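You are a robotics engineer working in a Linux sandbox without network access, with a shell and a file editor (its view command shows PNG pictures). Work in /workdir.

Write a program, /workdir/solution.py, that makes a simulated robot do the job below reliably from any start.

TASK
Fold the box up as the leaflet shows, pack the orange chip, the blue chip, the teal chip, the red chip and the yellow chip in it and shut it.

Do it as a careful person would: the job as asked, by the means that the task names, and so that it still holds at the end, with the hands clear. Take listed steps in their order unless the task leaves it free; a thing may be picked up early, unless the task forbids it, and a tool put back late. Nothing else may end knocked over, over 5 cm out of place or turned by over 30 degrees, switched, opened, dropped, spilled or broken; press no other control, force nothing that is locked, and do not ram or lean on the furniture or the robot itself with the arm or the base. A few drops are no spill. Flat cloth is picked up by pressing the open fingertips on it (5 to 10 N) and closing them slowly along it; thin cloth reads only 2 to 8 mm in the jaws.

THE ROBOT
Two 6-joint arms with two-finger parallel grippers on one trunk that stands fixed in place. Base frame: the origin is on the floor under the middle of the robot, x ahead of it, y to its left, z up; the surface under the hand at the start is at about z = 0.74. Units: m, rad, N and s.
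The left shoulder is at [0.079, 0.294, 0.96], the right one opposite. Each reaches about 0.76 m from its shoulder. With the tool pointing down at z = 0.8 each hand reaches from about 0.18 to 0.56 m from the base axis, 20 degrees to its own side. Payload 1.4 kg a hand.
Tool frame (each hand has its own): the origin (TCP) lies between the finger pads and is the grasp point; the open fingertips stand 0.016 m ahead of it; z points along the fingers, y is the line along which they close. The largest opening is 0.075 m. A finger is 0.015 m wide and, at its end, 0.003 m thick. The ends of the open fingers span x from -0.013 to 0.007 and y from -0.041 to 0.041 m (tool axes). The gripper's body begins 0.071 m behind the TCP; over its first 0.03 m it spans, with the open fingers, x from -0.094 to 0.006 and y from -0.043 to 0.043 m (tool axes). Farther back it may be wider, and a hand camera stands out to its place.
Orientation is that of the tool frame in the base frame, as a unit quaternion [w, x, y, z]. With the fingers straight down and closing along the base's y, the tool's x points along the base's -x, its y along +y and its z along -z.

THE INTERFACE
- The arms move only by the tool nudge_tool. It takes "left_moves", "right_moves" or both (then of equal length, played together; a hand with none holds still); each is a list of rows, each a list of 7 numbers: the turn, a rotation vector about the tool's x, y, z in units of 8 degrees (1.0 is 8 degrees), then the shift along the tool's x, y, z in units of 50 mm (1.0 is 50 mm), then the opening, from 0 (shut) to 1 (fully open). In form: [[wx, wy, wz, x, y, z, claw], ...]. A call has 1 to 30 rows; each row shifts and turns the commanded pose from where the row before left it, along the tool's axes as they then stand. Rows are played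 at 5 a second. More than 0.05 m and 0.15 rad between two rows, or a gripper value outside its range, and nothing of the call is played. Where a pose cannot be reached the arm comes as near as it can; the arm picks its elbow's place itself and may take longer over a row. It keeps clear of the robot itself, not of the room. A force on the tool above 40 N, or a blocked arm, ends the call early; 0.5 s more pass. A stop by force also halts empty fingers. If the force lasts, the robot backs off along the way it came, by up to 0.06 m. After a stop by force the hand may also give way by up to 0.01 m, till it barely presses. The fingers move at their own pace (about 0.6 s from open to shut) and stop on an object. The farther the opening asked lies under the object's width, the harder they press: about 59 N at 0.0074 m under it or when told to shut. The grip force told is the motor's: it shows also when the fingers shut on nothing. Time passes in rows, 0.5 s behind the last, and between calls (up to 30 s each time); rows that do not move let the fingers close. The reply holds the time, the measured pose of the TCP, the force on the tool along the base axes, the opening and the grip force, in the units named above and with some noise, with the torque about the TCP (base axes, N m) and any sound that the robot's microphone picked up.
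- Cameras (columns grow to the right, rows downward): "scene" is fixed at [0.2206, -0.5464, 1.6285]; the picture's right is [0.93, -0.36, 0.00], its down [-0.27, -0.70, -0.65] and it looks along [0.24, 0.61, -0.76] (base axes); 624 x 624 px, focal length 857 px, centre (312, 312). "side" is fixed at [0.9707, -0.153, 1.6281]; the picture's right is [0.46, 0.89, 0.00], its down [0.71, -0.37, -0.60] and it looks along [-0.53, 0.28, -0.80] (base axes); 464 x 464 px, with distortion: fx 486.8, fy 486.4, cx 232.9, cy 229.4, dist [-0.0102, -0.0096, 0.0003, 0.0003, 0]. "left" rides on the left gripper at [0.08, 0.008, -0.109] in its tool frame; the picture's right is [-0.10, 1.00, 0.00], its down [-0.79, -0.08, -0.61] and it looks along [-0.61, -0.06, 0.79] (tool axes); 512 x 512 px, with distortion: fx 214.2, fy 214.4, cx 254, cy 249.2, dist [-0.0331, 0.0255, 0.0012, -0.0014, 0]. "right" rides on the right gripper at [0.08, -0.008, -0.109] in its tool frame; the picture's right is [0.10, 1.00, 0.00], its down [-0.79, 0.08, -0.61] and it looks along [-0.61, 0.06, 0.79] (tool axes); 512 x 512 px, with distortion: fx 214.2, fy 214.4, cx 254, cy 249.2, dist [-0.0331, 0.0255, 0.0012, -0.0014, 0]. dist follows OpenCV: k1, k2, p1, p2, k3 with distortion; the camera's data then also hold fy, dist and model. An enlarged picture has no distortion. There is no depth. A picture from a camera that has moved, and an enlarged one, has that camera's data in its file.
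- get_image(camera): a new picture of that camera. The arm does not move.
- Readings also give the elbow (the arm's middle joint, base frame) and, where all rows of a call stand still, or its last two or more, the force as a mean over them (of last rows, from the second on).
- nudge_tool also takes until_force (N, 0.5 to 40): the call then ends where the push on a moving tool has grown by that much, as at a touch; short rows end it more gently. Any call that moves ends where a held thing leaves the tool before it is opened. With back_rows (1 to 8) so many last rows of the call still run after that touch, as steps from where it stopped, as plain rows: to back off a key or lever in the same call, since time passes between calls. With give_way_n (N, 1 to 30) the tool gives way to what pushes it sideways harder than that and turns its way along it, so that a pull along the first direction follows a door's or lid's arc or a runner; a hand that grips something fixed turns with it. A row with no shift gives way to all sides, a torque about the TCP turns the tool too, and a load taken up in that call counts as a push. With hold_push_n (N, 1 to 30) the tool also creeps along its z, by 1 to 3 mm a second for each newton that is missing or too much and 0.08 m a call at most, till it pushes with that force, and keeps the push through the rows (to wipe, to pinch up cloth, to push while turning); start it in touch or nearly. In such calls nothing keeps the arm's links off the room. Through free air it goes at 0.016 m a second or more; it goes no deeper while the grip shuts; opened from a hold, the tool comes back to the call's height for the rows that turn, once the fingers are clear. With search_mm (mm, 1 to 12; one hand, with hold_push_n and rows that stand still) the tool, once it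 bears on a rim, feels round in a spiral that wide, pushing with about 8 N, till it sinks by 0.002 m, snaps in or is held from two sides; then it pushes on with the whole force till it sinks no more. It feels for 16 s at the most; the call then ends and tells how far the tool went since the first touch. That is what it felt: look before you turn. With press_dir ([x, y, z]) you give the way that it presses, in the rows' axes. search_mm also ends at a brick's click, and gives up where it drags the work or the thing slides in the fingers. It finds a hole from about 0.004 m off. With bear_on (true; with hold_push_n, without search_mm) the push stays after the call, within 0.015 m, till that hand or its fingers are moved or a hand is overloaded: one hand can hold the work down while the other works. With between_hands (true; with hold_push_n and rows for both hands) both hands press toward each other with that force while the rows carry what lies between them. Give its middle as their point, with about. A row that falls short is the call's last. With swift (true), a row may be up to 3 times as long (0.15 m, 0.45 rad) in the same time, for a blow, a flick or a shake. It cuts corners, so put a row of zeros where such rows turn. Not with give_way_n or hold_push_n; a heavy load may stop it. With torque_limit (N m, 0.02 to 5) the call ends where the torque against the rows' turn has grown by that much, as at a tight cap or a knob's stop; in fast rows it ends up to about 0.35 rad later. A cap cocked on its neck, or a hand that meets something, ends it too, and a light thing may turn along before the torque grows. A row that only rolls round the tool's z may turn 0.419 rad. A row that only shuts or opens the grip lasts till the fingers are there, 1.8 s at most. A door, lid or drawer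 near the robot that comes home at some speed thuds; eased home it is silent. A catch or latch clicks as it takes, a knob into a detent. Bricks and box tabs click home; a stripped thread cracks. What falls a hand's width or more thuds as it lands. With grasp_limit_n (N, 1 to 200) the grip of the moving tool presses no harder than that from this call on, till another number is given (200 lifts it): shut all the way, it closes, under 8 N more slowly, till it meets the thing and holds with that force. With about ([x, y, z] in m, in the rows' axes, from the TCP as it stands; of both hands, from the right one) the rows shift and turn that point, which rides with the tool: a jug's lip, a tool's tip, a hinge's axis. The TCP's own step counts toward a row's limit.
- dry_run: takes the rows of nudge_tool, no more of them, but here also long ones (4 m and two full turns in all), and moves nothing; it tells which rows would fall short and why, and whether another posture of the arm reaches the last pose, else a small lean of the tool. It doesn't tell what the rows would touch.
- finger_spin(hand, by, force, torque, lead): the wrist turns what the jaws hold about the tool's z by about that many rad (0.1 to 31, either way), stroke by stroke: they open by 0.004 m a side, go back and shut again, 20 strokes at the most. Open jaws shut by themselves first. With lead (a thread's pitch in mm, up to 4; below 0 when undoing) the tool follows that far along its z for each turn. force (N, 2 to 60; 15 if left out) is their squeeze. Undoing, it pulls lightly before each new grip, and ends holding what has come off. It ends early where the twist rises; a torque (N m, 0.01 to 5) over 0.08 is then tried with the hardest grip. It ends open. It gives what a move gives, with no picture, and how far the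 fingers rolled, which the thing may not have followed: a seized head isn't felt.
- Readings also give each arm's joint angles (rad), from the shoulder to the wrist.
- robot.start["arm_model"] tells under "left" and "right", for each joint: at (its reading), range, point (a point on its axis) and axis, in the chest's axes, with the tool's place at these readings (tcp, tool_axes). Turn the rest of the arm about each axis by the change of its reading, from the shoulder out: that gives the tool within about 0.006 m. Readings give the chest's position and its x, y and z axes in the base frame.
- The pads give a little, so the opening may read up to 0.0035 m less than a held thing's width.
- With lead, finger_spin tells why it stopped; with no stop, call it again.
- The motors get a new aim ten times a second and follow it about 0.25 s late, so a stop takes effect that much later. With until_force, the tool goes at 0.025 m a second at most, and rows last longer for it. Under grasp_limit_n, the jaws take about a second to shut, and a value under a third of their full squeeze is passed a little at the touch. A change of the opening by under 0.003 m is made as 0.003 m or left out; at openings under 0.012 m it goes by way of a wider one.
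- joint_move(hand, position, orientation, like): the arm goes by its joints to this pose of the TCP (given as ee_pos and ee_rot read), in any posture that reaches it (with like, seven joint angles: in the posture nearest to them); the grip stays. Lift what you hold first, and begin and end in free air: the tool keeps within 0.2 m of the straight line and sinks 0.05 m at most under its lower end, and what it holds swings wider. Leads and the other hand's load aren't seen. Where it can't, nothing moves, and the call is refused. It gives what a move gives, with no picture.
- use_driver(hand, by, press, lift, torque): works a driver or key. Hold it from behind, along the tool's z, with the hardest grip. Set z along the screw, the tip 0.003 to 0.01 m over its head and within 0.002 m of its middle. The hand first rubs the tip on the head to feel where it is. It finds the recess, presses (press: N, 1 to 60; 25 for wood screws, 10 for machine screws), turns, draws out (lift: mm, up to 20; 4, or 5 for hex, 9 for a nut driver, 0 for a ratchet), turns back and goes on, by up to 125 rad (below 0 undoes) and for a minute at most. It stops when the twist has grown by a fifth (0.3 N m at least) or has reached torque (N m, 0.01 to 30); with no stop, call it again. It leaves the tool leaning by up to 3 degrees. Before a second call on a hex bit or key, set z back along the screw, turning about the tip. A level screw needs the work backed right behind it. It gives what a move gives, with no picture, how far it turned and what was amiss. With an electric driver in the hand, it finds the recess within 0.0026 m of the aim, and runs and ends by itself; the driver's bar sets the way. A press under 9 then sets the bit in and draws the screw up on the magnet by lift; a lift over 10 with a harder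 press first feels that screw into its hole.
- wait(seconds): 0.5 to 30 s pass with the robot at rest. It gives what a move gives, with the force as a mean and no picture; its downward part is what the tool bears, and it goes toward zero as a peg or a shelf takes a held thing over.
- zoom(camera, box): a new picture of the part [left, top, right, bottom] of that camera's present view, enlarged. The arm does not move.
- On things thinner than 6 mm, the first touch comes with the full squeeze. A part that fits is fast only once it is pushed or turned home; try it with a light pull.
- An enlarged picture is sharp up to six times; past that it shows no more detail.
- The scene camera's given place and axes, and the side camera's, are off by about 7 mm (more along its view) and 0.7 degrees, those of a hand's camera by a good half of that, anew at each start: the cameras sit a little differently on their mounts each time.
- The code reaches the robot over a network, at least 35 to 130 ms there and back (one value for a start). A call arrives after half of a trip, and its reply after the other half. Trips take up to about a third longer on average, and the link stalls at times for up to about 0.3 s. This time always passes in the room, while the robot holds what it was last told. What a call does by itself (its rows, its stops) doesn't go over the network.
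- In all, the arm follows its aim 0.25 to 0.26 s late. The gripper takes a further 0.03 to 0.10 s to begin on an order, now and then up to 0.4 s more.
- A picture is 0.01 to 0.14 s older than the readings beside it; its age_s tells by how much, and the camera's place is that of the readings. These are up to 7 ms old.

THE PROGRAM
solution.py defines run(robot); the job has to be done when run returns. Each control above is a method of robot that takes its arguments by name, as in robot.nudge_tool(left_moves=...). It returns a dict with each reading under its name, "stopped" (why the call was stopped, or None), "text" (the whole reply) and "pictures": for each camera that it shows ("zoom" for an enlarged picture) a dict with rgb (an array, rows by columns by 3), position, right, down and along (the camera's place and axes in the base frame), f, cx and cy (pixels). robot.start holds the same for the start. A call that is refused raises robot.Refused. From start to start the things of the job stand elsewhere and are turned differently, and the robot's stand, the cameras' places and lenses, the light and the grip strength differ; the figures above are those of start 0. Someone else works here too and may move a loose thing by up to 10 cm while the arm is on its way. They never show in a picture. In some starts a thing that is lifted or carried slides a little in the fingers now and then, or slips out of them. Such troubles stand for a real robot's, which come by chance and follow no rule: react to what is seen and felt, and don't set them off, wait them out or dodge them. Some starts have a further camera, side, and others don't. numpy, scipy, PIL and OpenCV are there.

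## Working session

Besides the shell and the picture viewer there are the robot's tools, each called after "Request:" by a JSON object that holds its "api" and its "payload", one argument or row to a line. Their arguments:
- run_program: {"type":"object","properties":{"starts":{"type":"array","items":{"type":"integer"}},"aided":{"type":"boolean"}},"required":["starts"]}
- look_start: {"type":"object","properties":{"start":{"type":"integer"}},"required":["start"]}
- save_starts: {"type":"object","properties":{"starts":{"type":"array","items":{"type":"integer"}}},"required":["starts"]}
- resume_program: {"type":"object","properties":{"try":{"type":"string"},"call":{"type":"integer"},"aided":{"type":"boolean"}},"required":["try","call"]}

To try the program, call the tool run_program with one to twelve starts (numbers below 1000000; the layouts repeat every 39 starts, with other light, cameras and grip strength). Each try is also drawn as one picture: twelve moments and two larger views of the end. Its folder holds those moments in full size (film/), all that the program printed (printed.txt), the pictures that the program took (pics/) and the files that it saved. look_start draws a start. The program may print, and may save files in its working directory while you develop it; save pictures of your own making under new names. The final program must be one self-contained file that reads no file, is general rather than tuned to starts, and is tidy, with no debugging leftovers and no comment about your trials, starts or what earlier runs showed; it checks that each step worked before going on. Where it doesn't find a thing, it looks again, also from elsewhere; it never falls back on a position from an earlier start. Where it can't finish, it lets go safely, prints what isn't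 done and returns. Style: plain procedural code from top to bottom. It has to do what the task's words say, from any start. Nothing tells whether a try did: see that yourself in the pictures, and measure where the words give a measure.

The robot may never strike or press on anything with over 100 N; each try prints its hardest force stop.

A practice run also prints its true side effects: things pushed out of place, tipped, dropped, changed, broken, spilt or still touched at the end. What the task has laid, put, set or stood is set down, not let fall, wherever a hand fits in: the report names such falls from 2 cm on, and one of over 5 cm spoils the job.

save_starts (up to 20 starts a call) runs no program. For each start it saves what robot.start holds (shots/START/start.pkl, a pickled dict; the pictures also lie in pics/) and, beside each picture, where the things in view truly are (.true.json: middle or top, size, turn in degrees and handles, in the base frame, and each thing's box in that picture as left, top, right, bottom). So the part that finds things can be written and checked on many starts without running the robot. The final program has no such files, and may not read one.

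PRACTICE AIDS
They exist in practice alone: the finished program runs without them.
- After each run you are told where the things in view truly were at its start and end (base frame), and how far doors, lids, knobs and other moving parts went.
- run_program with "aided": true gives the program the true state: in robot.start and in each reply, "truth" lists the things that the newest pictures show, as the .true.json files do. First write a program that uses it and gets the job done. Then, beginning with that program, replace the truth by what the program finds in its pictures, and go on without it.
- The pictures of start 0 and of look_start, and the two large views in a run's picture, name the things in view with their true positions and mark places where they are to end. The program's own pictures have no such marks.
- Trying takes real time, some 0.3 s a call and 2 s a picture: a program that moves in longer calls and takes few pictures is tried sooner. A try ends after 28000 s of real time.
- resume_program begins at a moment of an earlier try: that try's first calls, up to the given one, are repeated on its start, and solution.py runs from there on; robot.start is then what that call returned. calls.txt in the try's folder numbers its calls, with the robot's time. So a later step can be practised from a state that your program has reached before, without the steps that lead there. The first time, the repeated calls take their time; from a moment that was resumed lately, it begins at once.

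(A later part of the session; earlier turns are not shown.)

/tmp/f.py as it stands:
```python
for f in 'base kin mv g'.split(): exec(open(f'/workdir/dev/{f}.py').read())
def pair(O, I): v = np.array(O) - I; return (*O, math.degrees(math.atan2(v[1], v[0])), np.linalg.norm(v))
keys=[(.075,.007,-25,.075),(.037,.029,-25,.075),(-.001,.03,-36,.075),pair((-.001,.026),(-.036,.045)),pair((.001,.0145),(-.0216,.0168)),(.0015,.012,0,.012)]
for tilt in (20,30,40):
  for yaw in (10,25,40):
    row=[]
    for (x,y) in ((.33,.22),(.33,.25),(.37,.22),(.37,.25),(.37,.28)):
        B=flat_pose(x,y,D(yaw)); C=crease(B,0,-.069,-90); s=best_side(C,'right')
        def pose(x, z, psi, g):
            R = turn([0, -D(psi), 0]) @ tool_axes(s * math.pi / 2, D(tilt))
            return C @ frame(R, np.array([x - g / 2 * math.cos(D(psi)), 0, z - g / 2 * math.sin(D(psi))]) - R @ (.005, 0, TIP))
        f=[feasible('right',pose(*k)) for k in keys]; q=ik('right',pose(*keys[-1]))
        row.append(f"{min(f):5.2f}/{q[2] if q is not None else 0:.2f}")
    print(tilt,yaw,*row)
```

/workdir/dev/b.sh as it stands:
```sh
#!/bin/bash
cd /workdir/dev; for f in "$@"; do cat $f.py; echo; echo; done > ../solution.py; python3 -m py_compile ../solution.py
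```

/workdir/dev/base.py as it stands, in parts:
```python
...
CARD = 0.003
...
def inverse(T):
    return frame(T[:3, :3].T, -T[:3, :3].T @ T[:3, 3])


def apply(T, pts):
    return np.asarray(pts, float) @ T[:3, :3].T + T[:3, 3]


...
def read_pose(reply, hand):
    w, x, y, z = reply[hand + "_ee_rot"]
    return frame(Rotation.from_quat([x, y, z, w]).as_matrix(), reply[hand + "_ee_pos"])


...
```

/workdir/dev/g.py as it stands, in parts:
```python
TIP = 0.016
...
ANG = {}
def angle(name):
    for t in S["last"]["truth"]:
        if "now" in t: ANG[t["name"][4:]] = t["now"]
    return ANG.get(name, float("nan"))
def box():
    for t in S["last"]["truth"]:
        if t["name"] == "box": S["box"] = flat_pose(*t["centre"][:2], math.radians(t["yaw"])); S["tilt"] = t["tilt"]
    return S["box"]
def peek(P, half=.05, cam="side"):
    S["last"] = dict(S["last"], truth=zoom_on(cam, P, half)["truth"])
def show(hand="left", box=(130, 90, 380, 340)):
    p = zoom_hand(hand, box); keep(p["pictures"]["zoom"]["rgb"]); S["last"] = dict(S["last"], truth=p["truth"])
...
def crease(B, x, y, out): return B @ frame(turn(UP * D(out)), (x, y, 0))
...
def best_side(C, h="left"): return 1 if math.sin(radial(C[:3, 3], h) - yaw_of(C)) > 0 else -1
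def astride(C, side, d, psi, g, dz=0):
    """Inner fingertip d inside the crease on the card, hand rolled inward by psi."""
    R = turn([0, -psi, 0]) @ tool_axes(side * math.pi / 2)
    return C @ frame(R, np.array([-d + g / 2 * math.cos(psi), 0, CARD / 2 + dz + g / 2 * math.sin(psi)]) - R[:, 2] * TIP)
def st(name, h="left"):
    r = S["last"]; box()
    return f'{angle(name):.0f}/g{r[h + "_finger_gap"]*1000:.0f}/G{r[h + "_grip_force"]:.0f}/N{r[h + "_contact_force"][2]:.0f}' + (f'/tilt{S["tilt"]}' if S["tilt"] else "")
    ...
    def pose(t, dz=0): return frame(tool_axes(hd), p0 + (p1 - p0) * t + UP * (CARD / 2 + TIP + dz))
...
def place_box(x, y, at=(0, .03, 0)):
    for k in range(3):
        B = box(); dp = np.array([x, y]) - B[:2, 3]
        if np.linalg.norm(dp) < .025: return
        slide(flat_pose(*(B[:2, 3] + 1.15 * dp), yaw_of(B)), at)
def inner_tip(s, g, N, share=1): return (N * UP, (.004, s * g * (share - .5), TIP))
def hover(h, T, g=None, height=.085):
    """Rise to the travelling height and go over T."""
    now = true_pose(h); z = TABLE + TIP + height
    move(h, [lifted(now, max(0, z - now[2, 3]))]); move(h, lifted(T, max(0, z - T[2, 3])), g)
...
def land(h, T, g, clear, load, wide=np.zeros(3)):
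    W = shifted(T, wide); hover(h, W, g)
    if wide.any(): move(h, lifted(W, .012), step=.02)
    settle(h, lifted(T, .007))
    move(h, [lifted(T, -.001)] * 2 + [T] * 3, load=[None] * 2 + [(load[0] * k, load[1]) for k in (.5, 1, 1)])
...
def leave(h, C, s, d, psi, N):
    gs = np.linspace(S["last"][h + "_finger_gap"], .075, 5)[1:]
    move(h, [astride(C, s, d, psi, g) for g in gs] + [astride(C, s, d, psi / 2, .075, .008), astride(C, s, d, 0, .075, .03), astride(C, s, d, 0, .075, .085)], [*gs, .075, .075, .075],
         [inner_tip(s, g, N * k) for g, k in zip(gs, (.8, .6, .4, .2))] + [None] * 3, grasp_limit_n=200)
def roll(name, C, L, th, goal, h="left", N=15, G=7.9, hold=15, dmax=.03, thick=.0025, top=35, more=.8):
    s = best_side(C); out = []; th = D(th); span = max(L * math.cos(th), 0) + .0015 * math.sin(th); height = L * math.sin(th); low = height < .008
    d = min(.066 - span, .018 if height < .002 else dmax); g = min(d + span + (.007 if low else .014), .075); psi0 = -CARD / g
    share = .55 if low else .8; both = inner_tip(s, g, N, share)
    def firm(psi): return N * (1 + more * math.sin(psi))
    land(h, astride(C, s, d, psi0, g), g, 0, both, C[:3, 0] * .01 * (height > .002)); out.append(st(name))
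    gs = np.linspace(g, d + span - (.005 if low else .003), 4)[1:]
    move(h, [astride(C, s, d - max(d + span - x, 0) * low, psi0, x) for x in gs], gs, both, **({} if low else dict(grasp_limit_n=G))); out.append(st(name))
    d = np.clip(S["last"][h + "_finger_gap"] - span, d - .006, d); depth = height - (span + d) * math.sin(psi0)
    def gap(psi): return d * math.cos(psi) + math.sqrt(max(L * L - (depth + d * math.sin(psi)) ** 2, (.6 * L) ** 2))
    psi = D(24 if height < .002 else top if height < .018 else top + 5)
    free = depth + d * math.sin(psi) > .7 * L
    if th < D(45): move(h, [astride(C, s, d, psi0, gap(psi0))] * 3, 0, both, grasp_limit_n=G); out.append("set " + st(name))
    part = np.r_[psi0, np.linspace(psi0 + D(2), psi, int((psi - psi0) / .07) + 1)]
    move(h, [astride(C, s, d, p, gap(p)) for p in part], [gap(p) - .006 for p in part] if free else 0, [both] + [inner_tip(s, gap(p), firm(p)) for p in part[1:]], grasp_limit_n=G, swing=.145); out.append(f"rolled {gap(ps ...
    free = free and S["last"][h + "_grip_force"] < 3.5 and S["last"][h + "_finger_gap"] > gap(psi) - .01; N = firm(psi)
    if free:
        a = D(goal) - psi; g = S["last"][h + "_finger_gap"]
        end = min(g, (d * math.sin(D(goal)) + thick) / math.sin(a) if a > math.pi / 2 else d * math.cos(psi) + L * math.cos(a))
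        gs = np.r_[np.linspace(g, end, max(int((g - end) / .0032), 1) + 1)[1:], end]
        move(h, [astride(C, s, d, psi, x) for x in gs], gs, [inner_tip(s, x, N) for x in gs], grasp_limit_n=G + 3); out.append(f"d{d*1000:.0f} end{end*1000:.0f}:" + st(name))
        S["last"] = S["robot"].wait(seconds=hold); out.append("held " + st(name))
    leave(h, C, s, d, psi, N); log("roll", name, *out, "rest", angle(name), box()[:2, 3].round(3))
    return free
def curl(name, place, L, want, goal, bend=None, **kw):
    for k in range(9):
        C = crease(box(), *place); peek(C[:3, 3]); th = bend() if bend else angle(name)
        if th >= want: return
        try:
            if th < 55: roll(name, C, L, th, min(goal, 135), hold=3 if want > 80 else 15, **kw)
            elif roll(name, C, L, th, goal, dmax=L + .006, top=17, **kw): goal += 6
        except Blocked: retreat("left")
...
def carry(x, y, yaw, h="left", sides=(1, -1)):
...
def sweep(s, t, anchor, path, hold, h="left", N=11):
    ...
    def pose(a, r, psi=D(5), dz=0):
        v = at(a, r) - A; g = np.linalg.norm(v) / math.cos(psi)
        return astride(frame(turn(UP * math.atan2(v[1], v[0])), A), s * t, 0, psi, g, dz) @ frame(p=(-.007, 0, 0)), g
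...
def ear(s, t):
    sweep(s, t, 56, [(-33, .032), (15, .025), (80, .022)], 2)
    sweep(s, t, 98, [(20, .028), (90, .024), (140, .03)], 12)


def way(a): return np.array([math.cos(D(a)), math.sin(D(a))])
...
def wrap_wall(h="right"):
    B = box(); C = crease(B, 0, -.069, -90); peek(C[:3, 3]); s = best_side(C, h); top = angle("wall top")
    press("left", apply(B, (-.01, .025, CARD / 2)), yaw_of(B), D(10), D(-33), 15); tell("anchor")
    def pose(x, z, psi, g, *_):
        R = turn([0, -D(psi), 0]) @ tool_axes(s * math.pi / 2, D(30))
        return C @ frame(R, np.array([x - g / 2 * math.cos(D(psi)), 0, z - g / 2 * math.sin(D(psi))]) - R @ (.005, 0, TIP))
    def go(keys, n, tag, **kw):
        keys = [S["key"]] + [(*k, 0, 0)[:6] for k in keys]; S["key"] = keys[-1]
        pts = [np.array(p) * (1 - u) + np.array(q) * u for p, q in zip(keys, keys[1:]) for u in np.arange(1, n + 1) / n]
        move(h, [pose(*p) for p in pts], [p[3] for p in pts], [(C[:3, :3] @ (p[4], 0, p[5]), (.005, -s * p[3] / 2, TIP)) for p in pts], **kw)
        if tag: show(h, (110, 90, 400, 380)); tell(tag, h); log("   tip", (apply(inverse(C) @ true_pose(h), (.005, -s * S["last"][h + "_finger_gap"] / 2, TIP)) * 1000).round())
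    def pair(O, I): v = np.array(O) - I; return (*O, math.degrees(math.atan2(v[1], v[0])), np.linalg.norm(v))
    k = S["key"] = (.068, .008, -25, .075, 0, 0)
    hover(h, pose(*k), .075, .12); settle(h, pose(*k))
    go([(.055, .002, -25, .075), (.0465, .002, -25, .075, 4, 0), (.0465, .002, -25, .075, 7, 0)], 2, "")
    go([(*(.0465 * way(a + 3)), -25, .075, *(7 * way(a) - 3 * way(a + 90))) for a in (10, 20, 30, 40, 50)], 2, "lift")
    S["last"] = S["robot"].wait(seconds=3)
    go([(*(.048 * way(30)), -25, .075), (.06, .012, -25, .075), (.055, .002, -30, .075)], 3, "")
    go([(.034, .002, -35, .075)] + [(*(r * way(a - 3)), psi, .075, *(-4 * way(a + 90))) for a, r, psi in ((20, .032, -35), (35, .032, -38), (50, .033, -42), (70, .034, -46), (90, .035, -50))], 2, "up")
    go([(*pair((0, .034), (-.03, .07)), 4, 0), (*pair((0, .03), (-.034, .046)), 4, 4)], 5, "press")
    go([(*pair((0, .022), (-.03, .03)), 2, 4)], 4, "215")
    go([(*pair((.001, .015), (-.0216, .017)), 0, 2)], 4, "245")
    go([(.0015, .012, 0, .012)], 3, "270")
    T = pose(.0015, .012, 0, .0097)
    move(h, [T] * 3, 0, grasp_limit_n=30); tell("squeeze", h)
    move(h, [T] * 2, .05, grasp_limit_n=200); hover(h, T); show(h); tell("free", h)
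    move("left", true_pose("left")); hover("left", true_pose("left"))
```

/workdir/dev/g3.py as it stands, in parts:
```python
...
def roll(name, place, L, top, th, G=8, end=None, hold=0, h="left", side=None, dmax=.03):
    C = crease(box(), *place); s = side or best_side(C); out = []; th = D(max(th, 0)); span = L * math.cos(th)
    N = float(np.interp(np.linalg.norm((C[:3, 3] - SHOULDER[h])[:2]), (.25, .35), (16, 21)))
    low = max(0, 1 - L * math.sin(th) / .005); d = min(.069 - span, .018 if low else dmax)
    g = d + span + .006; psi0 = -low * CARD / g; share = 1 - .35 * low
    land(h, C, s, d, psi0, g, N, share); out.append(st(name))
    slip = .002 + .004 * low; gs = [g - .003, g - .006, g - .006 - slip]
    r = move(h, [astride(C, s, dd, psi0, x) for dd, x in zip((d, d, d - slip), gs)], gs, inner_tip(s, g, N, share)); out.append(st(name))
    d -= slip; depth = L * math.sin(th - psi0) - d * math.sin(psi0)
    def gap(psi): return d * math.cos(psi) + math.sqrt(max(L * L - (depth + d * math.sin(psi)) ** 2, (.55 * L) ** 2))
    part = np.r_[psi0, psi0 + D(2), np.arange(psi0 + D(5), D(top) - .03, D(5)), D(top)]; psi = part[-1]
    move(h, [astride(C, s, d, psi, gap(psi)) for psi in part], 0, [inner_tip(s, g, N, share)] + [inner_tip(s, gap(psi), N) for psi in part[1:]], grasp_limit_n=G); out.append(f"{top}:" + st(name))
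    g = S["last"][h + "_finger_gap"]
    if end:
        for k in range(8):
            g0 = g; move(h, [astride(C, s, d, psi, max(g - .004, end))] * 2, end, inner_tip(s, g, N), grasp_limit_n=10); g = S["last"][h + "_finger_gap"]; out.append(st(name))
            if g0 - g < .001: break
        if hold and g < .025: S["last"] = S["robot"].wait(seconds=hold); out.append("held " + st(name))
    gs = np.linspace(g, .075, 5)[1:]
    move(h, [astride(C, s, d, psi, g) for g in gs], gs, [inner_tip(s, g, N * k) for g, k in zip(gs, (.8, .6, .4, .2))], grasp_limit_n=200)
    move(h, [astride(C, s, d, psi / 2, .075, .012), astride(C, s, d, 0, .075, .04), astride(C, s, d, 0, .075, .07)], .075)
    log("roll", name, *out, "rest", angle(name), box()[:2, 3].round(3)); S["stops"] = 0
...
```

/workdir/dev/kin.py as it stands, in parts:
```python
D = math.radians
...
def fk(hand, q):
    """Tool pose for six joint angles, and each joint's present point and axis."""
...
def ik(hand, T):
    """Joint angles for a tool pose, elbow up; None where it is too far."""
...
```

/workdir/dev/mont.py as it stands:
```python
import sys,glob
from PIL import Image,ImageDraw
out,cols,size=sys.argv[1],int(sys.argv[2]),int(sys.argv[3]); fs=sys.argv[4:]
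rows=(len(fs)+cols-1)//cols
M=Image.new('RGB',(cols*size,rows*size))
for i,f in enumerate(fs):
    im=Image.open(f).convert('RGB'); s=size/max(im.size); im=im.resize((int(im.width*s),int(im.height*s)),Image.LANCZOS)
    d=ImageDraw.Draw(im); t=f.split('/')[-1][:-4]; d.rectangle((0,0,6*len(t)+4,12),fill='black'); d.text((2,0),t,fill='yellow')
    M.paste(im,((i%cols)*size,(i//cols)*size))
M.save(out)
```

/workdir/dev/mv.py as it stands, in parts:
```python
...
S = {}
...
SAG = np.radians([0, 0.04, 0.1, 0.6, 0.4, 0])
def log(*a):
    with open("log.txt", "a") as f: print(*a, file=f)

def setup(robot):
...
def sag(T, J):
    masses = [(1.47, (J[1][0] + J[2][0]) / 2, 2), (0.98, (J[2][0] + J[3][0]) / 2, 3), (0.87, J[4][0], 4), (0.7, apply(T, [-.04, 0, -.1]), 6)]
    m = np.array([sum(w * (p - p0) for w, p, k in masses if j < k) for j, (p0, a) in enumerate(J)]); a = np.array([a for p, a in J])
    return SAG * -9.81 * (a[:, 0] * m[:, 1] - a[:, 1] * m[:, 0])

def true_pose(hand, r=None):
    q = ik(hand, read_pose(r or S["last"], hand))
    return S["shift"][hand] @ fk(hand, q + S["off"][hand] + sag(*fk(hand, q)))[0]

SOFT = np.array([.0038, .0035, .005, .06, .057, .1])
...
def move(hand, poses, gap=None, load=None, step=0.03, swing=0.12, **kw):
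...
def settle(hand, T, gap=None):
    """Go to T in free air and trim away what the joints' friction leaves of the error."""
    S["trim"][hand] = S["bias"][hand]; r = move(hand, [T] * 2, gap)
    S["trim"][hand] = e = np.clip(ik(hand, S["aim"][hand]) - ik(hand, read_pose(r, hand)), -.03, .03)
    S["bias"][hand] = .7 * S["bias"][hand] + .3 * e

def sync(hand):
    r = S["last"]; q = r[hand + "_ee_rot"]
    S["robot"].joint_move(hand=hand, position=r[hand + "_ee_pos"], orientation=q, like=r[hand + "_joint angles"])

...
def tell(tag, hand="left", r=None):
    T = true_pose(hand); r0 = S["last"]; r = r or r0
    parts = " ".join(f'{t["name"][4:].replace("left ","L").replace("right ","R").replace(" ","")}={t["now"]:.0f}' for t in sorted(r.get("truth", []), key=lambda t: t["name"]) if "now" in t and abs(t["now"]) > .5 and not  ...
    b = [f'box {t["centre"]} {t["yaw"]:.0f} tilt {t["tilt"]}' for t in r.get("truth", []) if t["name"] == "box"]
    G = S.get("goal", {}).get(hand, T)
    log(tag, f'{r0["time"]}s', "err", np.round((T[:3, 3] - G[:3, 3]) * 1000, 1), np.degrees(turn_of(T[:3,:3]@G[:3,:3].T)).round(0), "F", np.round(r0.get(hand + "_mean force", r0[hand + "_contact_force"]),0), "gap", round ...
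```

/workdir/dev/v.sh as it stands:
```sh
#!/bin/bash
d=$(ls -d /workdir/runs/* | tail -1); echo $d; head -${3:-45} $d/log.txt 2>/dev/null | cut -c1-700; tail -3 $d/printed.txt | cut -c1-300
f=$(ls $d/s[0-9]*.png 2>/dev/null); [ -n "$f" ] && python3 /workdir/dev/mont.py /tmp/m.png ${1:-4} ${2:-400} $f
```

```bash
cd /workdir/dev; sed -n 8,40p ../runs/048_start12/calls.txt | cut -c1-40 | tr '\n' ';'; cat >> g.py <<'E'
def spring(h):
    q = ik(h, read_pose(S["last"], h)); T, J = fk(h, q); tau = (q - ik(h, S["aim"][h]) + S["trim"][h]) / SOFT
    p = apply(T, (0, 0, TIP)); M = np.array([np.r_[np.cross(a, p - o), a] for o, a in J])
    w = np.array([1, 1, 1, 5, 5, 5.])
    return np.linalg.lstsq(np.r_[M * w[:, None], np.c_[np.zeros((3, 3)), np.eye(3) * 3]], np.r_[tau * w, 0, 0, 0], rcond=None)[0][:3]
E
cat > e6.py <<'E'
def run(robot):
    setup(robot); box(); h = "left"; L = .045; N = 15; d = .022; name = "right side"; G = 7.9
    C = crease(box(), .0965, 0, 0); peek(C[:3, 3]); s = best_side(C); g = .075; psi0 = -CARD / g; both = inner_tip(s, g, N, .8); th = D(angle(name)); span = L * math.cos(th); height = L * math.sin(th)
    def rep(tag):
        Ci = inverse(C); T = Ci @ true_pose(h); t = apply(T, (0, s * S["last"][h + "_finger_gap"] / 2, TIP)) * 1000; F = Ci[:3, :3] @ spring(h)
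        return f'{tag}:{st(name)}/psi{math.degrees(math.asin(T[0, 2])):.0f}/F{F[0]:.0f},{F[2]:.0f}/tip{t[0]:.0f},{t[2]:.1f}/b{apply(Ci @ box(), (.0965, 0, 0))[0] * 1000:.0f}'
    land(h, astride(C, s, d, psi0, g), g, 0, both, C[:3, 0] * .01); log(rep("land"))
    gs = np.linspace(g, d + span - .003, 4)[1:]
    move(h, [astride(C, s, d, psi0, x) for x in gs], gs, both, grasp_limit_n=G); log(rep("close"))
    depth = height - (span + d) * math.sin(psi0)
    def gap(psi): return d * math.cos(psi) + math.sqrt(max(L * L - (depth + d * math.sin(psi)) ** 2, (.6 * L) ** 2))
    a = psi0
    for b in np.radians(np.linspace(0, 35, 7)[1:]):
        ps = np.linspace(a, b, 3)[1:]
        move(h, [astride(C, s, d, p, gap(p)) for p in ps], 0, [inner_tip(s, gap(p), N * (1 + .8 * math.sin(p))) for p in ps], grasp_limit_n=G); a = b; log(round(gap(b) * 1000), rep(round(math.degrees(b))))
    show(h)
E
./b.sh base kin mv g e6
```

```text
8 15.9 s nudge_tool;9 17.4 s nudge_tool;10 19.0 s nudge_tool;11 20.2 s nudge_tool;12 26.3 s nudge_tool;13 28.6 s nudge_tool;14 31.3 s nudge_tool;15 31.4 s zoom;16 32.3 s nudge_tool;17 33.1 s nudge_tool;18 34.5 s nudge_tool;19 35.6 s nudge_tool;20 37.2 s nudge_tool;21 38.5 s nudge_tool;22 39.7 s nudge_tool;23 43.4 s nudge_tool;24 46.4 s nudge_tool;25 46.5 s zoom;26 47.4 s nudge_tool;27 48.2 s nudge_tool;28 49.7 s nudge_tool;29 50.7 s nudge_tool;30 52.4 s nudge_tool;31 53.6 s nudge_tool;32 59.6 s nudge_tool;33 64.0 s nudge_tool;34 67.1 s nudge_tool;35 67.2 s zoom;36 68.1 s nudge_tool;37 69.0 s nudge_tool;38 70.5 s nudge_tool;39 71.6 s nudge_tool;40 73.2 s nudge_tool;
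```

Request:
{"api": "resume_program", "payload": {
  "try": "runs/048_start12",
  "call": 24,
  "aided": true
}}

```text
start 12: the program ran to its end; ended at 64 s after 16 calls; force stops 0; side effects: sample box right side is still touched; picture: runs/049_start12/film.png
truly, at the start (base frame, m): box middle [0.392, 0.09, 0.741], turned 3.0 degrees; orange chip middle [0.257, -0.189, 0.757], turned -89.0 degrees; box inside top [0.392, 0.092, 0.743], turned 3.0 degrees; blue chip middle [0.297, -0.281, 0.757], turned -94.0 degrees; teal chip middle [0.345, -0.193, 0.757], turned -92.0 degrees; red chip middle [0.385, -0.284, 0.757], turned -88.0 degrees; yellow chip middle [0.433, -0.196, 0.757], turned -95.0 degrees; chip board middle [0.343, -0.238, 0.744], turned -92.0 degrees; box left front ear middle [0.278, -0.011, 0.741], turned to -0.0 degrees (shut 90.0, open 0.0); box left side middle [0.273, 0.083, 0.741], turned to 0.0 degrees (shut 90.0, open 0.0); box front wall middle [0.397, -0.002, 0.741], turned to -0.0 degrees (shut 90.0, open 0.0); box wall top middle [0.398, -0.028, 0.741], turned to -0.0 degrees (shut 90.0, open 0.0); box inner wall middle [0.4, -0.053, 0.741], turned to 0.0 degrees (shut 90.0, open 0.0); box left back ear middle [0.268, 0.174, 0.741], turned to 0.0 degrees (shut 90.0, open 0.0); yellow cloth middle [0.461, -0.409, 0.757], its own corners [[0.449, -0.427, 0.754], [0.337, -0.405, 0.749], [0.501, -0.349, 0.741], [0.576, -0.455, 0.741]], 28% lying open; box back wall middle [0.386, 0.182, 0.741], turned to -0.0 degrees (shut 90.0, open 0.0)
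truly, at the end (base frame, m): box middle [0.303, 0.26, 0.741], turned 1.0 degrees; orange chip middle [0.257, -0.189, 0.757], turned -89.0 degrees; box inside top [0.303, 0.261, 0.743], turned 1.0 degrees; blue chip middle [0.297, -0.281, 0.757], turned -94.0 degrees; teal chip middle [0.345, -0.193, 0.757], turned -92.0 degrees; red chip middle [0.385, -0.284, 0.757], turned -88.0 degrees; yellow chip middle [0.433, -0.196, 0.757], turned -95.0 degrees; box right side middle [0.406, 0.262, 0.763], turned to 73.6 degrees (shut 90.0, open 0.0); box right front ear middle [0.408, 0.168, 0.763], turned to 0.0 degrees (shut 90.0, open 0.0); box right back ear middle [0.404, 0.353, 0.763], turned to 0.5 degrees (shut 90.0, open 0.0); box front wall middle [0.305, 0.168, 0.742], turned to 0.5 degrees (shut 90.0, open 0.0); box back wall middle [0.301, 0.351, 0.741], turned to 0.1 degrees (shut 90.0, open 0.0); box wall top middle [0.306, 0.142, 0.742], turned to -0.0 degrees (shut 90.0, open 0.0); box inner wall middle [0.306, 0.117, 0.742], turned to -0.0 degrees (shut 90.0, open 0.0); box right lid wing middle [0.408, 0.443, 0.742], turned to 0.2 degrees (shut 90.0, open 0.0); box lid middle [0.299, 0.438, 0.742], turned to -0.1 degrees (shut 90.0, open 0.0)
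truly, parts that move: box left front ear turns from 90 (shut) to 0 (open) degrees: -0 at the start, -0 to -0 on the way, -0 at the end; box left side turns from 90 (shut) to 0 (open) degrees: 0 at the start, 0 to 0.3 on the way, 0.3 at the end; box front wall turns from 90 (shut) to 0 (open) degrees: -0 at the start, -0 to 0.5 on the way, 0.5 at the end; box wall top turns from 90 (shut) to 0 (open) degrees: -0 at the start, -0 to -0 on the way, -0 at the end; box inner wall turns from 90 (shut) to 0 (open) degrees: 0 at the start, 0 to 0 on the way, -0 at the end; box left back ear turns from 90 (shut) to 0 (open) degrees: 0 at the start, 0 to 0.4 on the way, 0.4 at the end; box back wall turns from 90 (shut) to 0 (open) degrees: -0 at the start, -0 to 0.2 on the way, 0.1 at the end; box right side turns from 90 (shut) to 0 (open) degrees: 0 at the start, 0 to 73.6 on the way, 73.6 at the end
```

```bash
cd /workdir/dev; ./v.sh 1 500
```

```text
/workdir/runs/049_start12
land:30/g74/G0/N18/psi-2/F-1,15/tip-22,-1.5/b0
close:30/g63/G5/N15/psi-1/F-0,14/tip-21,-1.2/b0
58 6:44/g56/G7/N19/psi7/F-1,16/tip-19,-0.9/b-1
56 12:53/g50/G7/N19/psi12/F0,15/tip-17,-0.9/b-2
53 18:60/g44/G6/N18/psi18/F1,14/tip-17,-0.8/b-5
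50 23:60/g35/G12/N11/psi24/F4,10/tip-16,-0.2/b-14
47 29:68/g32/G10/N15/psi29/F5,12/tip-18,0.1/b-16
45 35:74/g32/G9/N17/psi34/F3,16/tip-22,-0.3/b-18
```

View /tmp/m.png

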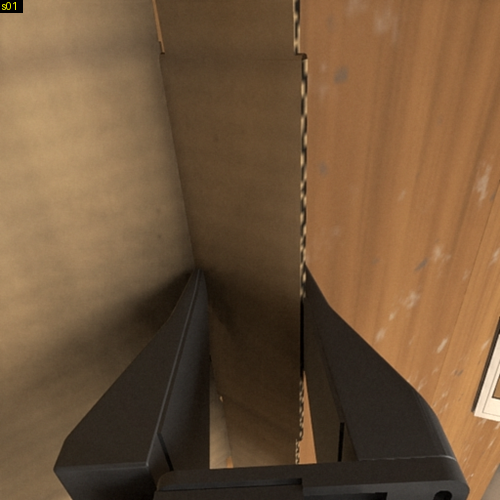

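```bash
cd /workdir/dev; python3 - <<'E'
s=open('g.py').read()
old=s[s.index("    if th < D(45): move(h, [astride"):s.index("    free = free and S[")]
new='''    if low: move(h, [astride(C, s, d, psi0, gap(psi0))] * 3, gap(psi0) - .006, both, grasp_limit_n=G); out.append("set " + st(name))
    part = np.r_[psi0, np.linspace(psi0 + D(2), psi, int((psi - psi0) / (.07 if low else .1)) + 1)]
    move(h, [astride(C, s, d, p, gap(p)) for p in part], [gap(p) - .006 for p in part], [both] + [inner_tip(s, gap(p), firm(p)) for p in part[1:]], grasp_limit_n=G, swing=.145); out.append(f"rolled {gap(psi) * 1000:.0f} " + st(name))
'''
s=s.replace(old,new).replace("    share = .55 if low else .8;","    G = G if height < .015 else 6; share = .55 if low else .8;").replace("grasp_limit_n=G + 3","grasp_limit_n=10")
open('g.py','w').write(s)
E
./b.sh base kin mv g e5
```

```text
(no output)
```

Request:
{"api": "run_program", "payload": {
  "starts": [12],
  "aided": true
}}

```text
start 12: the program crashed; ended at 514 s after 245 calls; force stops 3, the hardest at 45 N; side effects: sample box right front ear is still touched; picture: runs/050_start12/film.png
truly, at the start (base frame, m): box middle [0.392, 0.09, 0.741], turned 3.0 degrees; orange chip middle [0.257, -0.189, 0.757], turned -89.0 degrees; box inside top [0.392, 0.092, 0.743], turned 3.0 degrees; blue chip middle [0.297, -0.281, 0.757], turned -94.0 degrees; teal chip middle [0.345, -0.193, 0.757], turned -92.0 degrees; red chip middle [0.385, -0.284, 0.757], turned -88.0 degrees; yellow chip middle [0.433, -0.196, 0.757], turned -95.0 degrees; chip board middle [0.343, -0.238, 0.744], turned -92.0 degrees; box left front ear middle [0.278, -0.011, 0.741], turned to -0.0 degrees (shut 90.0, open 0.0); box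 left side middle [0.273, 0.083, 0.741], turned to 0.0 degrees (shut 90.0, open 0.0); box front wall middle [0.397, -0.002, 0.741], turned to -0.0 degrees (shut 90.0, open 0.0); box wall top middle [0.398, -0.028, 0.741], turned to -0.0 degrees (shut 90.0, open 0.0); box inner wall middle [0.4, -0.053, 0.741], turned to 0.0 degrees (shut 90.0, open 0.0); box left back ear middle [0.268, 0.174, 0.741], turned to 0.0 degrees (shut 90.0, open 0.0); yellow cloth middle [0.461, -0.409, 0.757], its own corners [[0.449, -0.427, 0.754], [0.337, -0.405, 0.749], [0.501, -0.349, 0.741], [0.576, -0.455, 0.741]], 28% lying open; box back wall middle [0.386, 0.182, 0.741], turned to -0.0 degrees (shut 90.0, open 0.0)
truly, at the end (base frame, m): box middle [0.381, 0.285, 0.744], turned 22.0 degrees; orange chip middle [0.257, -0.189, 0.757], turned -89.0 degrees; box inside top [0.381, 0.287, 0.746], turned 22.0 degrees; blue chip middle [0.297, -0.281, 0.757], turned -94.0 degrees; teal chip middle [0.345, -0.193, 0.757], turned -92.0 degrees; red chip middle [0.385, -0.284, 0.757], turned -88.0 degrees; yellow chip middle [0.433, -0.196, 0.757], turned -95.0 degrees; box right front ear middle [0.49, 0.232, 0.763], turned to 33.6 degrees (shut 90.0, open 0.0); box front wall middle [0.416, 0.2, 0.741], turned to 2.2 degrees (shut 90.0, open 0.0); box wall top middle [0.425, 0.176, 0.742], turned to 1.2 degrees (shut 90.0, open 0.0); box right side middle [0.471, 0.321, 0.767], turned to 90.4 degrees (shut 90.0, open 0.0); box inner wall middle [0.435, 0.153, 0.742], turned to 0.0 degrees (shut 90.0, open 0.0); box right back ear middle [0.422, 0.374, 0.769], turned to 84.8 degrees (shut 90.0, open 0.0); box left front ear middle [0.322, 0.159, 0.762], turned to 1.0 degrees (shut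 90.0, open 0.0); box left side middle [0.286, 0.246, 0.766], turned to 74.6 degrees (shut 90.0, open 0.0); box back wall middle [0.347, 0.37, 0.747], turned to -1.5 degrees (shut 90.0, open 0.0)
truly, parts that move: box left front ear turns from 90 (shut) to 0 (open) degrees: -0 at the start, -14.1 to 1.1 on the way, 1 at the end; box left side turns from 90 (shut) to 0 (open) degrees: 0 at the start, 0 to 141.2 on the way, 74.6 at the end; box front wall turns from 90 (shut) to 0 (open) degrees: -0 at the start, -0.1 to 2.3 on the way, 2.2 at the end; box wall top turns from 90 (shut) to 0 (open) degrees: -0 at the start, -0 to 1.2 on the way, 1.2 at the end; box inner wall turns from 90 (shut) to 0 (open) degrees: 0 at the start, 0 to 0 on the way, 0 at the end; box left back ear turns from 90 (shut) to 0 (open) degrees: 0 at the start, -14.1 to 148.1 on the way, 88.4 at the end; box back wall turns from 90 (shut) to 0 (open) degrees: -0 at the start, -1.5 to 0.4 on the way, -1.5 at the end; box right side turns from 90 (shut) to 0 (open) degrees: 0 at the start, 0 to 145.1 on the way, 90.4 at the end
Traceback (most recent call last):
  File "solution.py", line 456, in run
    carry(.40, .28, 22); ear(1, -1); ear(-1, -1)
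                         ~~~^^^^^^^
  File "solution.py", line 410, in ear
    sweep(s, t, 98, [(20, .028), (90, .024), (140, .03)], 12)
    ~~~~~^^^^^^^^^^^^^^^^^^^^^^^^^^^^^^^^^^^^^^^^^^^^^^^^^^^^
  File "solution.py", line 400, in sweep
    T, g = pose(*path[0], D(1.5)); land(h, T, g, .055, inner_tip(s * t, g, N), T[:3, 1] * np.sign(T[:3, 1] @ (T[:3, 3] - A)) * .012 * (path[0][0] < 0)); out.append(st(name) + err())
                                   ~~~~^^^^^^^^^^^^^^^^^^^^^^^^^^^^^^^^^^^^^^^^^^^^^^^^^^^^^^^^^^^^^^^^^^^^^^^^^^^^^^^^^^^^^^^^^^^^^^^^^^^^^^^^^^^^^^^^
  File "solution.py", line 334, in land
    settle(h, lifted(T, .007))
    ~~~~~~^^^^^^^^^^^^^^^^^^^^
  File "solution.py", line 243, in settle
    S["trim"][hand] = S["bias"][hand]; r = move(hand, [T] * 2, gap)
                                           ~~~~^^^^^^^^^^^^^^^^^^^^
  File "solution.py", line 238, in move
    raise Blocked(r["stopped"])
<run_path>.Blocked: stopped in row 4 (left hand): the force on the tool passed its limit at 45 N (the readings are from after the stop); the commanded pose is now the measured one
```

```bash
cd /workdir/dev; ./v.sh | sed -e 's/e\[[^]]*\]\[[^]]*\]//g' | cut -c1-230
```

```text
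/workdir/runs/050_start12
box [0.345 0.259] 4.0
roll right side 0/g70/G0/N21 2/g60/G10/N22 set 2/g60/G10/N23 rolled 58 38/g56/G6/N26 rest 12.9 [0.346 0.258]
roll right side 13/g75/G0/N17 14/g65/G11/N18 rolled 55 68/g52/G5/N19 rest 30.4 [0.346 0.258]
roll right side 30/g75/G0/N16 32/g66/G5/N16 rolled 47 103/g40/G0/N16 d26 end21:128/g21/G0/N19 held 128/g21/G0/N19 rest 72.9 [0.345 0.258]
roll right side 73/g74/G0/N19 75/g63/G0/N19 rolled 72 92/g65/G0/N26 d48 end31:140/g33/G9/N15 held 140/g32/G4/N17 rest 83.0 [0.345 0.258]
roll right side 83/g72/G0/N16 83/g58/G0/N17 rolled 74 88/g68/G0/N23 d51 end29:140/g31/G4/N15 held 141/g31/G4/N13 rest 84.2 [0.341 0.257]
roll right side 84/g71/G0/N17 86/g55/G1/N18 rolled 73 90/g66/G0/N26 d49 end24:143/g26/G4/N16 held 145/g24/G4/N13 rest 86.5 [0.338 0.256]
carried 0.0025 [0.373 0.396] -44
roll left side 0/g69/G0/N22 0/g60/G8/N21 set 0/g60/G8/N20 rolled 58 35/g56/G9/N26 rest 11.6 [0.369 0.399]
roll left side 12/g74/G0/N21 12/g65/G5/N21 rolled 55 66/g52/G7/N26 rest 30.1 [0.368 0.4  ]
roll left side 30/g75/G0/N19 30/g64/G4/N20 rolled 46 104/g38/G0/N26 d24 end20:130/g18/G0/N25 held 130/g18/G0/N25 rest 73.7 [0.366 0.402]
   > stopped in row 3 (left hand): the force on the tool passed its limit at 40 N (the readings are from after the stop); the commanded pose is now the measured one
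   > stopped in row 3 (left hand): the force on the tool passed its limit at 40 N (the readings are from after the stop); the commanded pose is now the measured one
roll left side 73/g73/G0/N19 73/g63/G1/N16 rolled 72 82/g66/G0/N26 d49 end32:137/g35/G6/N25 held 138/g32/G4/N23 rest 82.3 [0.365 0.401]
roll left side 82/g74/G0/N22 82/g56/G6/N20 rolled 72 97/g66/G0/N27 d49 end28:140/g43/G8/N30 held 141/g43/G7/N30 rest 83.9 [0.363 0.404]
roll left side 84/g71/G0/N21 84/g54/G0/N20 rolled 72 98/g66/G0/N26 d48 end23:141/g44/G8/N31 held 141/g44/G8/N31 rest 84.3 [0.36  0.407]
roll left side 84/g71/G0/N20 84/g54/G3/N19 rolled 71 87/g64/G0/N26 d48 end17:140/g34/G8/N27 held 141/g33/G6/N28 rest 84.2 [0.36  0.407]
sweep right back ear -7/g68/G0/N12 85/g41/G0/N13 side 92 85/g41/G0/N13 back 46 87 rest 46.3 86.6 [0.353 0.41 ]
sweep right back ear 46/g60/G0/N14 142/g42/G0/N17 side 80 143/g42/G0/N17 back 85 78 rest 85.0 78.0 [0.354 0.409]
sweep left back ear 1/g67/G0/N17 115/g41/G0/N18 side 92 116/g41/G0/N17 back 64 82 rest 64.2 82.4 [0.354 0.409]
sweep left back ear 64/g60/G0/N18 148/g43/G0/N16 side 75 148/g43/G0/N15 back 88 75 rest 88.4 74.6 [0.353 0.409]
carried 0.0025 [0.385 0.286] 20
sweep right front ear -6/g72/G0/N13 75/g48/G0/N10 side 92 75/g48/G0/N11 back 40 87 rest 40.4 86.9 [0.38  0.284]
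   > stopped in row 4 (left hand): the force on the tool passed its limit at 45 N (the readings are from after the stop); the commanded pose is now the measured one
  File "solution.py", line 238, in move
    raise Blocked(r["stopped"])
<run_path>.Blocked: stopped in row 4 (left hand): the force on the tool passed its limit at 45 N (the readings are from after the stop); the commanded pose is now the measured one
```

```bash
cd /workdir/dev
python3 - <<'E'
s=open('g.py').read()
s=s.replace('N=15, G=7.9, hold=15, dmax=.03, thick=.0025, top=35, more=.8','N=14, G=7.9, hold=15, dmax=.03, thick=.0025, top=35, more=.5')
s=s.replace('''    sweep(s, t, 98, [(20, .028), (90, .024), (140, .03)], 12)''','''    sweep(s, t, 98, [(min(angle(("right" if s > 0 else "left") + (" back" if t > 0 else " front") + " ear") - 35, 20), .03), (90, .024), (140, .03)], 12)
def square_up(k, h="left", N=12):
    name = "right side" if k > 0 else "left side"; C = crease(box(), k * .0965, 0, 90 - 90 * k); peek(C[:3, 3]); s = best_side(C); d = .035; psi = D(4); g = .07
    land(h, astride(C, s, d, psi, g), g, 0, inner_tip(s, g, N)); gs = np.r_[np.linspace(g, d, 8)[1:], d, d]
    move(h, [astride(C, s, d, psi, x) for x in gs], gs, [inner_tip(s, x, N) for x in gs], grasp_limit_n=6); o = st(name); leave(h, C, s, d, psi, N); log("square", o, angle(name))''')
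open('g.py','w').write(s)
E
cat > e5.py <<'E'
def run(robot):
    setup(robot); box()
    place_box(.345, .25); curl("right side", (.0965, 0, 0), .045, 79, 150)
    carry(.375, .40, -45); curl("left side", (-.0965, 0, 180), .045, 79, 150)
    ear(1, 1); ear(-1, 1)
    carry(.40, .28, 22); ear(1, -1); ear(-1, -1)
    square_up(1); square_up(-1)
    curl("wall top", (0, -.1142, -90), .0483, 62, 135)
    carry(.345, .235, 22)
    peek(box()[:3, 3], .15); log(ANG)
E
./b.sh base kin mv g e5
```

```text
(no output)
```

Request:
{"api": "run_program", "payload": {
  "starts": [12],
  "aided": true
}}

```text
start 12: the program ran to its end; ended at 550 s after 276 calls; force stops 0; side effects: none; picture: runs/051_start12/film.png
truly, at the start (base frame, m): box middle [0.392, 0.09, 0.741], turned 3.0 degrees; orange chip middle [0.257, -0.189, 0.757], turned -89.0 degrees; box inside top [0.392, 0.092, 0.743], turned 3.0 degrees; blue chip middle [0.297, -0.281, 0.757], turned -94.0 degrees; teal chip middle [0.345, -0.193, 0.757], turned -92.0 degrees; red chip middle [0.385, -0.284, 0.757], turned -88.0 degrees; yellow chip middle [0.433, -0.196, 0.757], turned -95.0 degrees; chip board middle [0.343, -0.238, 0.744], turned -92.0 degrees; box left front ear middle [0.278, -0.011, 0.741], turned to -0.0 degrees (shut 90.0, open 0.0); box left side middle [0.273, 0.083, 0.741], turned to 0.0 degrees (shut 90.0, open 0.0); box front wall middle [0.397, -0.002, 0.741], turned to -0.0 degrees (shut 90.0, open 0.0); box wall top middle [0.398, -0.028, 0.741], turned to -0.0 degrees (shut 90.0, open 0.0); box inner wall middle [0.4, -0.053, 0.741], turned to 0.0 degrees (shut 90.0, open 0.0); box left back ear middle [0.268, 0.174, 0.741], turned to 0.0 degrees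 (shut 90.0, open 0.0); yellow cloth middle [0.461, -0.409, 0.757], its own corners [[0.449, -0.427, 0.754], [0.337, -0.405, 0.749], [0.501, -0.349, 0.741], [0.576, -0.455, 0.741]], 28% lying open; box back wall middle [0.386, 0.182, 0.741], turned to -0.0 degrees (shut 90.0, open 0.0)
truly, at the end (base frame, m): box middle [0.341, 0.238, 0.742], turned 21.0 degrees; orange chip middle [0.257, -0.189, 0.757], turned -89.0 degrees; box inside top [0.34, 0.24, 0.743], turned 21.0 degrees; blue chip middle [0.297, -0.281, 0.757], turned -94.0 degrees; teal chip middle [0.345, -0.193, 0.757], turned -92.0 degrees; red chip middle [0.385, -0.284, 0.757], turned -88.0 degrees; yellow chip middle [0.433, -0.196, 0.757], turned -95.0 degrees; box right side middle [0.435, 0.274, 0.764], turned to 79.1 degrees (shut 90.0, open 0.0); box right back ear middle [0.388, 0.329, 0.768], turned to 83.4 degrees (shut 90.0, open 0.0); box right front ear middle [0.435, 0.196, 0.769], turned to 74.9 degrees (shut 90.0, open 0.0); box front wall middle [0.373, 0.152, 0.742], turned to 0.1 degrees (shut 90.0, open 0.0); box back wall middle [0.309, 0.324, 0.742], turned to -0.1 degrees (shut 90.0, open 0.0); box inner wall middle [0.384, 0.124, 0.769], turned to 1.4 degrees (shut 90.0, open 0.0); box wall top middle [0.381, 0.131, 0.745], turned to 71.7 degrees (shut 90.0, open 0.0); box left front ear middle [0.298, 0.15, 0.768], turned to 85.9 degrees (shut 90.0, open 0.0); box left back ear middle [0.247, 0.275, 0.768], turned to 87.4 degrees (shut 90.0, open 0.0)
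truly, parts that move: box left front ear turns from 90 (shut) to 0 (open) degrees: -0 at the start, -4.6 to 145.1 on the way, 85.9 at the end; box left side turns from 90 (shut) to 0 (open) degrees: 0 at the start, 0 to 136.6 on the way, 81.5 at the end; box front wall turns from 90 (shut) to 0 (open) degrees: -0 at the start, -0.1 to 1 on the way, 0.1 at the end; box wall top turns from 90 (shut) to 0 (open) degrees: -0 at the start, -0 to 121.4 on the way, 71.7 at the end; box inner wall turns from 90 (shut) to 0 (open) degrees: 0 at the start, -1.4 to 14.4 on the way, 1.4 at the end; box left back ear turns from 90 (shut) to 0 (open) degrees: 0 at the start, -4.5 to 147.5 on the way, 87.4 at the end; box back wall turns from 90 (shut) to 0 (open) degrees: -0 at the start, -0.7 to 0.3 on the way, -0.1 at the end; box right side turns from 90 (shut) to 0 (open) degrees: 0 at the start, 0 to 137.6 on the way, 79.1 at the end
```

```bash
cd /workdir/dev; ./v.sh | sed -e 's/e\[[^]]*\]\[[^]]*\]//g' | cut -c1-230
```

```text
/workdir/runs/051_start12
box [0.344 0.257] 6.000000000000001
roll right side 1/g70/G0/N22 1/g60/G9/N19 set 1/g60/G9/N20 rolled 58 37/g56/G6/N25 rest 12.7 [0.344 0.256]
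roll right side 13/g74/G0/N13 14/g63/G7/N17 rolled 54 62/g50/G3/N12 rest 29.2 [0.339 0.256]
roll right side 29/g75/G0/N16 30/g66/G4/N16 rolled 47 100/g40/G0/N14 d26 end21:127/g19/G0/N12 held 124/g21/G0/N15 rest 72.3 [0.336 0.256]
roll right side 72/g75/G0/N14 75/g63/G0/N16 rolled 72 91/g65/G0/N20 d48 end34:137/g35/G4/N12 held 138/g35/G3/N14 rest 81.9 [0.335 0.256]
carried 0.0025 [0.37  0.393] -44
roll left side 0/g70/G0/N22 0/g60/G8/N22 set 0/g60/G9/N21 rolled 58 35/g56/G6/N25 rest 11.5 [0.367 0.395]
roll left side 12/g75/G0/N20 12/g64/G1/N19 rolled 55 64/g52/G5/N23 rest 28.4 [0.365 0.397]
roll left side 28/g75/G0/N23 28/g64/G5/N20 rolled 45 102/g38/G0/N22 d24 end20:126/g19/G0/N22 held 126/g19/G0/N21 rest 73.5 [0.363 0.399]
roll left side 74/g74/G0/N18 73/g62/G0/N17 rolled 71 85/g65/G0/N21 d48 end33:136/g35/G6/N21 held 137/g35/G5/N22 rest 81.3 [0.361 0.4  ]
sweep right back ear -0/g68/G0/N13 94/g40/G0/N12 side 92 94/g40/G0/N12 back 52 82 rest 51.8 81.9 [0.357 0.402]
sweep right back ear 52/g63/G0/N17 141/g43/G0/N16 side 77 141/g43/G0/N17 back 84 76 rest 84.1 75.8 [0.358 0.401]
sweep left back ear -1/g67/G0/N15 113/g41/G0/N15 side 92 114/g41/G0/N15 back 63 79 rest 63.0 79.4 [0.358 0.401]
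sweep left back ear 63/g61/G0/N16 147/g43/G0/N18 side 73 148/g43/G0/N17 back 88 72 rest 88.0 72.5 [0.357 0.401]
carried 0.0025 [0.386 0.286] 21
sweep right front ear 0/g72/G0/N14 85/g47/G0/N11 side 92 85/g47/G0/N10 back 46 82 rest 46.2 82.1 [0.383 0.285]
sweep right front ear 46/g73/G0/N17 136/g48/G0/N15 side 78 136/g48/G0/N16 back 81 75 rest 80.7 74.8 [0.383 0.285]
sweep left front ear -1/g71/G0/N16 94/g47/G0/N16 side 92 94/g47/G0/N15 back 52 82 rest 51.6 81.7 [0.383 0.285]
sweep left front ear 52/g68/G0/N16 145/g48/G0/N16 side 76 145/g48/G0/N16 back 86 74 rest 86.5 74.2 [0.382 0.284]
square 92/g39/G17/N19 82.2
square 90/g34/G0/N18 81.7
roll wall top 1/g75/G0/N22 1/g65/G20/N23 set 1/g65/G10/N23 rolled 62 25/g61/G7/N25 rest 6.2 [0.381 0.28 ]
roll wall top 6/g75/G0/N17 7/g62/G8/N16 set 7/g62/G8/N16 rolled 57 38/g52/G3/N14 rest 13.4 [0.381 0.283]
roll wall top 13/g75/G0/N19 13/g67/G7/N19 rolled 57 53/g56/G6/N23 rest 22.3 [0.381 0.284]
roll wall top 22/g75/G0/N19 23/g64/G9/N17 rolled 50 70/g48/G5/N16 rest 32.2 [0.382 0.284]
roll wall top 32/g75/G0/N16 33/g63/G4/N17 rolled 45 94/g38/G0/N17 d22 end18:120/g17/G0/N19 held 121/g17/G0/N15 rest 71.7 [0.383 0.283]
carried 0.0025 [0.341 0.238] 21
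{'back wall': 0.0, 'left back ear': 87.4, 'left side': 81.5, 'lid': -0.2, 'right back ear': 83.4, 'right side': 79.9, 'front wall': 0.0, 'wall top': 71.7, 'left lid wing': 0.2, 'right front ear': 74.9, 'right lid wing': 0.3, 'inne
```

```bash
cd /workdir/dev; python3 - <<'E'
s=open('mv.py').read()
s=s.replace('''    return S["shift"][hand] @ fk(hand, q + S["off"][hand] + sag(*fk(hand, q)))[0]''','''    bent = SAG / SOFT * (q - ik(hand, S["aim"][hand]) + S["bias"][hand])
    return S["shift"][hand] @ fk(hand, q + S["off"][hand] + sag(*fk(hand, q)) + bent)[0]''')
s=s.replace('''def sync(hand):''','''def correct(hand, gain=.7):
    e = ik(hand, inverse(S["shift"][hand]) @ S["goal"][hand]) - ik(hand, inverse(S["shift"][hand]) @ true_pose(hand))
    cap = np.array([.02, .02, .025, .12, .12, .05]); S["trim"][hand] = np.clip(S["trim"][hand] + gain * e, -cap, cap)

def sync(hand):''')
open('mv.py','w').write(s)
s=open('g.py').read()
old=s[s.index("    def go(keys, n, tag"):s.index("    T = pose(.0015, .012, 0, .0097)")]
new='''    def go(keys, n, tag, fb=0):
        for key in keys:
            p, q = np.array(S["key"]), np.array((*key, 0, 0)[:6]); S["key"] = q
            for j in range(max(fb, 1)):
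                pts = [p + (q - p) * (j + u) / max(fb, 1) for u in np.arange(1, n + 1) / n]
                move(h, [pose(*p) for p in pts], [p[3] for p in pts], [(C[:3, :3] @ (p[4], 0, p[5]), (.005, -s * p[3] / 2, TIP)) for p in pts])
                if fb: correct(h)
            T = inverse(C) @ true_pose(h); g = S["last"][h + "_finger_gap"]
            log("  key", (q[:2] * 1000).round(), "O", (apply(T, (.005, -s * g / 2, TIP))[::2] * 1000).round(), "I", (apply(T, (.005, s * g / 2, TIP))[::2] * 1000).round(), "F", (C[:3, :3].T @ spring(h))[::2].round(), *[round(angle(n)) for n in ("front wall", "wall top", "inner wall", "left front ear", "right front ear")], S["last"][h + "_grip_force"])
        if tag: show(h, (110, 90, 400, 380)); tell(tag, h)
    def pair(O, I): v = np.array(O) - I; return (*O, math.degrees(math.atan2(v[1], v[0])), np.linalg.norm(v))
    k = S["key"] = (.068, .008, -25, .075, 0, 0)
    hover(h, pose(*k), .075, .12); settle(h, pose(*k))
    go([(.055, .002, -25, .075), (.0465, .002, -25, .075, 7, 0)], 3, "")
    go([(*(.0465 * way(a + 3)), -25, .075, *(7 * way(a) - 4 * way(a + 90))) for a in (25, 50)], 4, "")
    S["last"] = S["robot"].wait(seconds=3)
    go([(.06, .012, -25, .075), (.055, .002, -30, .075), (.034, .002, -35, .075)], 4, "")
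    go([(*(r * way(a - 3)), psi, .075, *(-5 * way(a + 90))) for a, r, psi in ((25, .032, -35), (50, .033, -42), (80, .035, -50))], 2, "up", 2)
    go([(*pair((.008, .034), (-.024, .074)), 4, 0), (*pair((.007, .03), (-.029, .046)), 4, 4)], 2, "press", 3)
    go([(*pair((.005, .022), (-.027, .03)), 2, 4)], 2, "215", 3)
    go([(*pair((.003, .015), (-.02, .017)), 0, 2)], 2, "245", 3)
    go([(.0015, .012, 0, .012)], 2, "270", 2)
'''
s=s.replace(old,new)
open('g.py','w').write(s)
E
./b.sh base kin mv g e6; cat > e6.py <<'E'
def run(robot):
    setup(robot); box(); S["mute"] = ("back ear",)
    wrap_wall()
E
./b.sh base kin mv g e6
```

```text
(no output)
```

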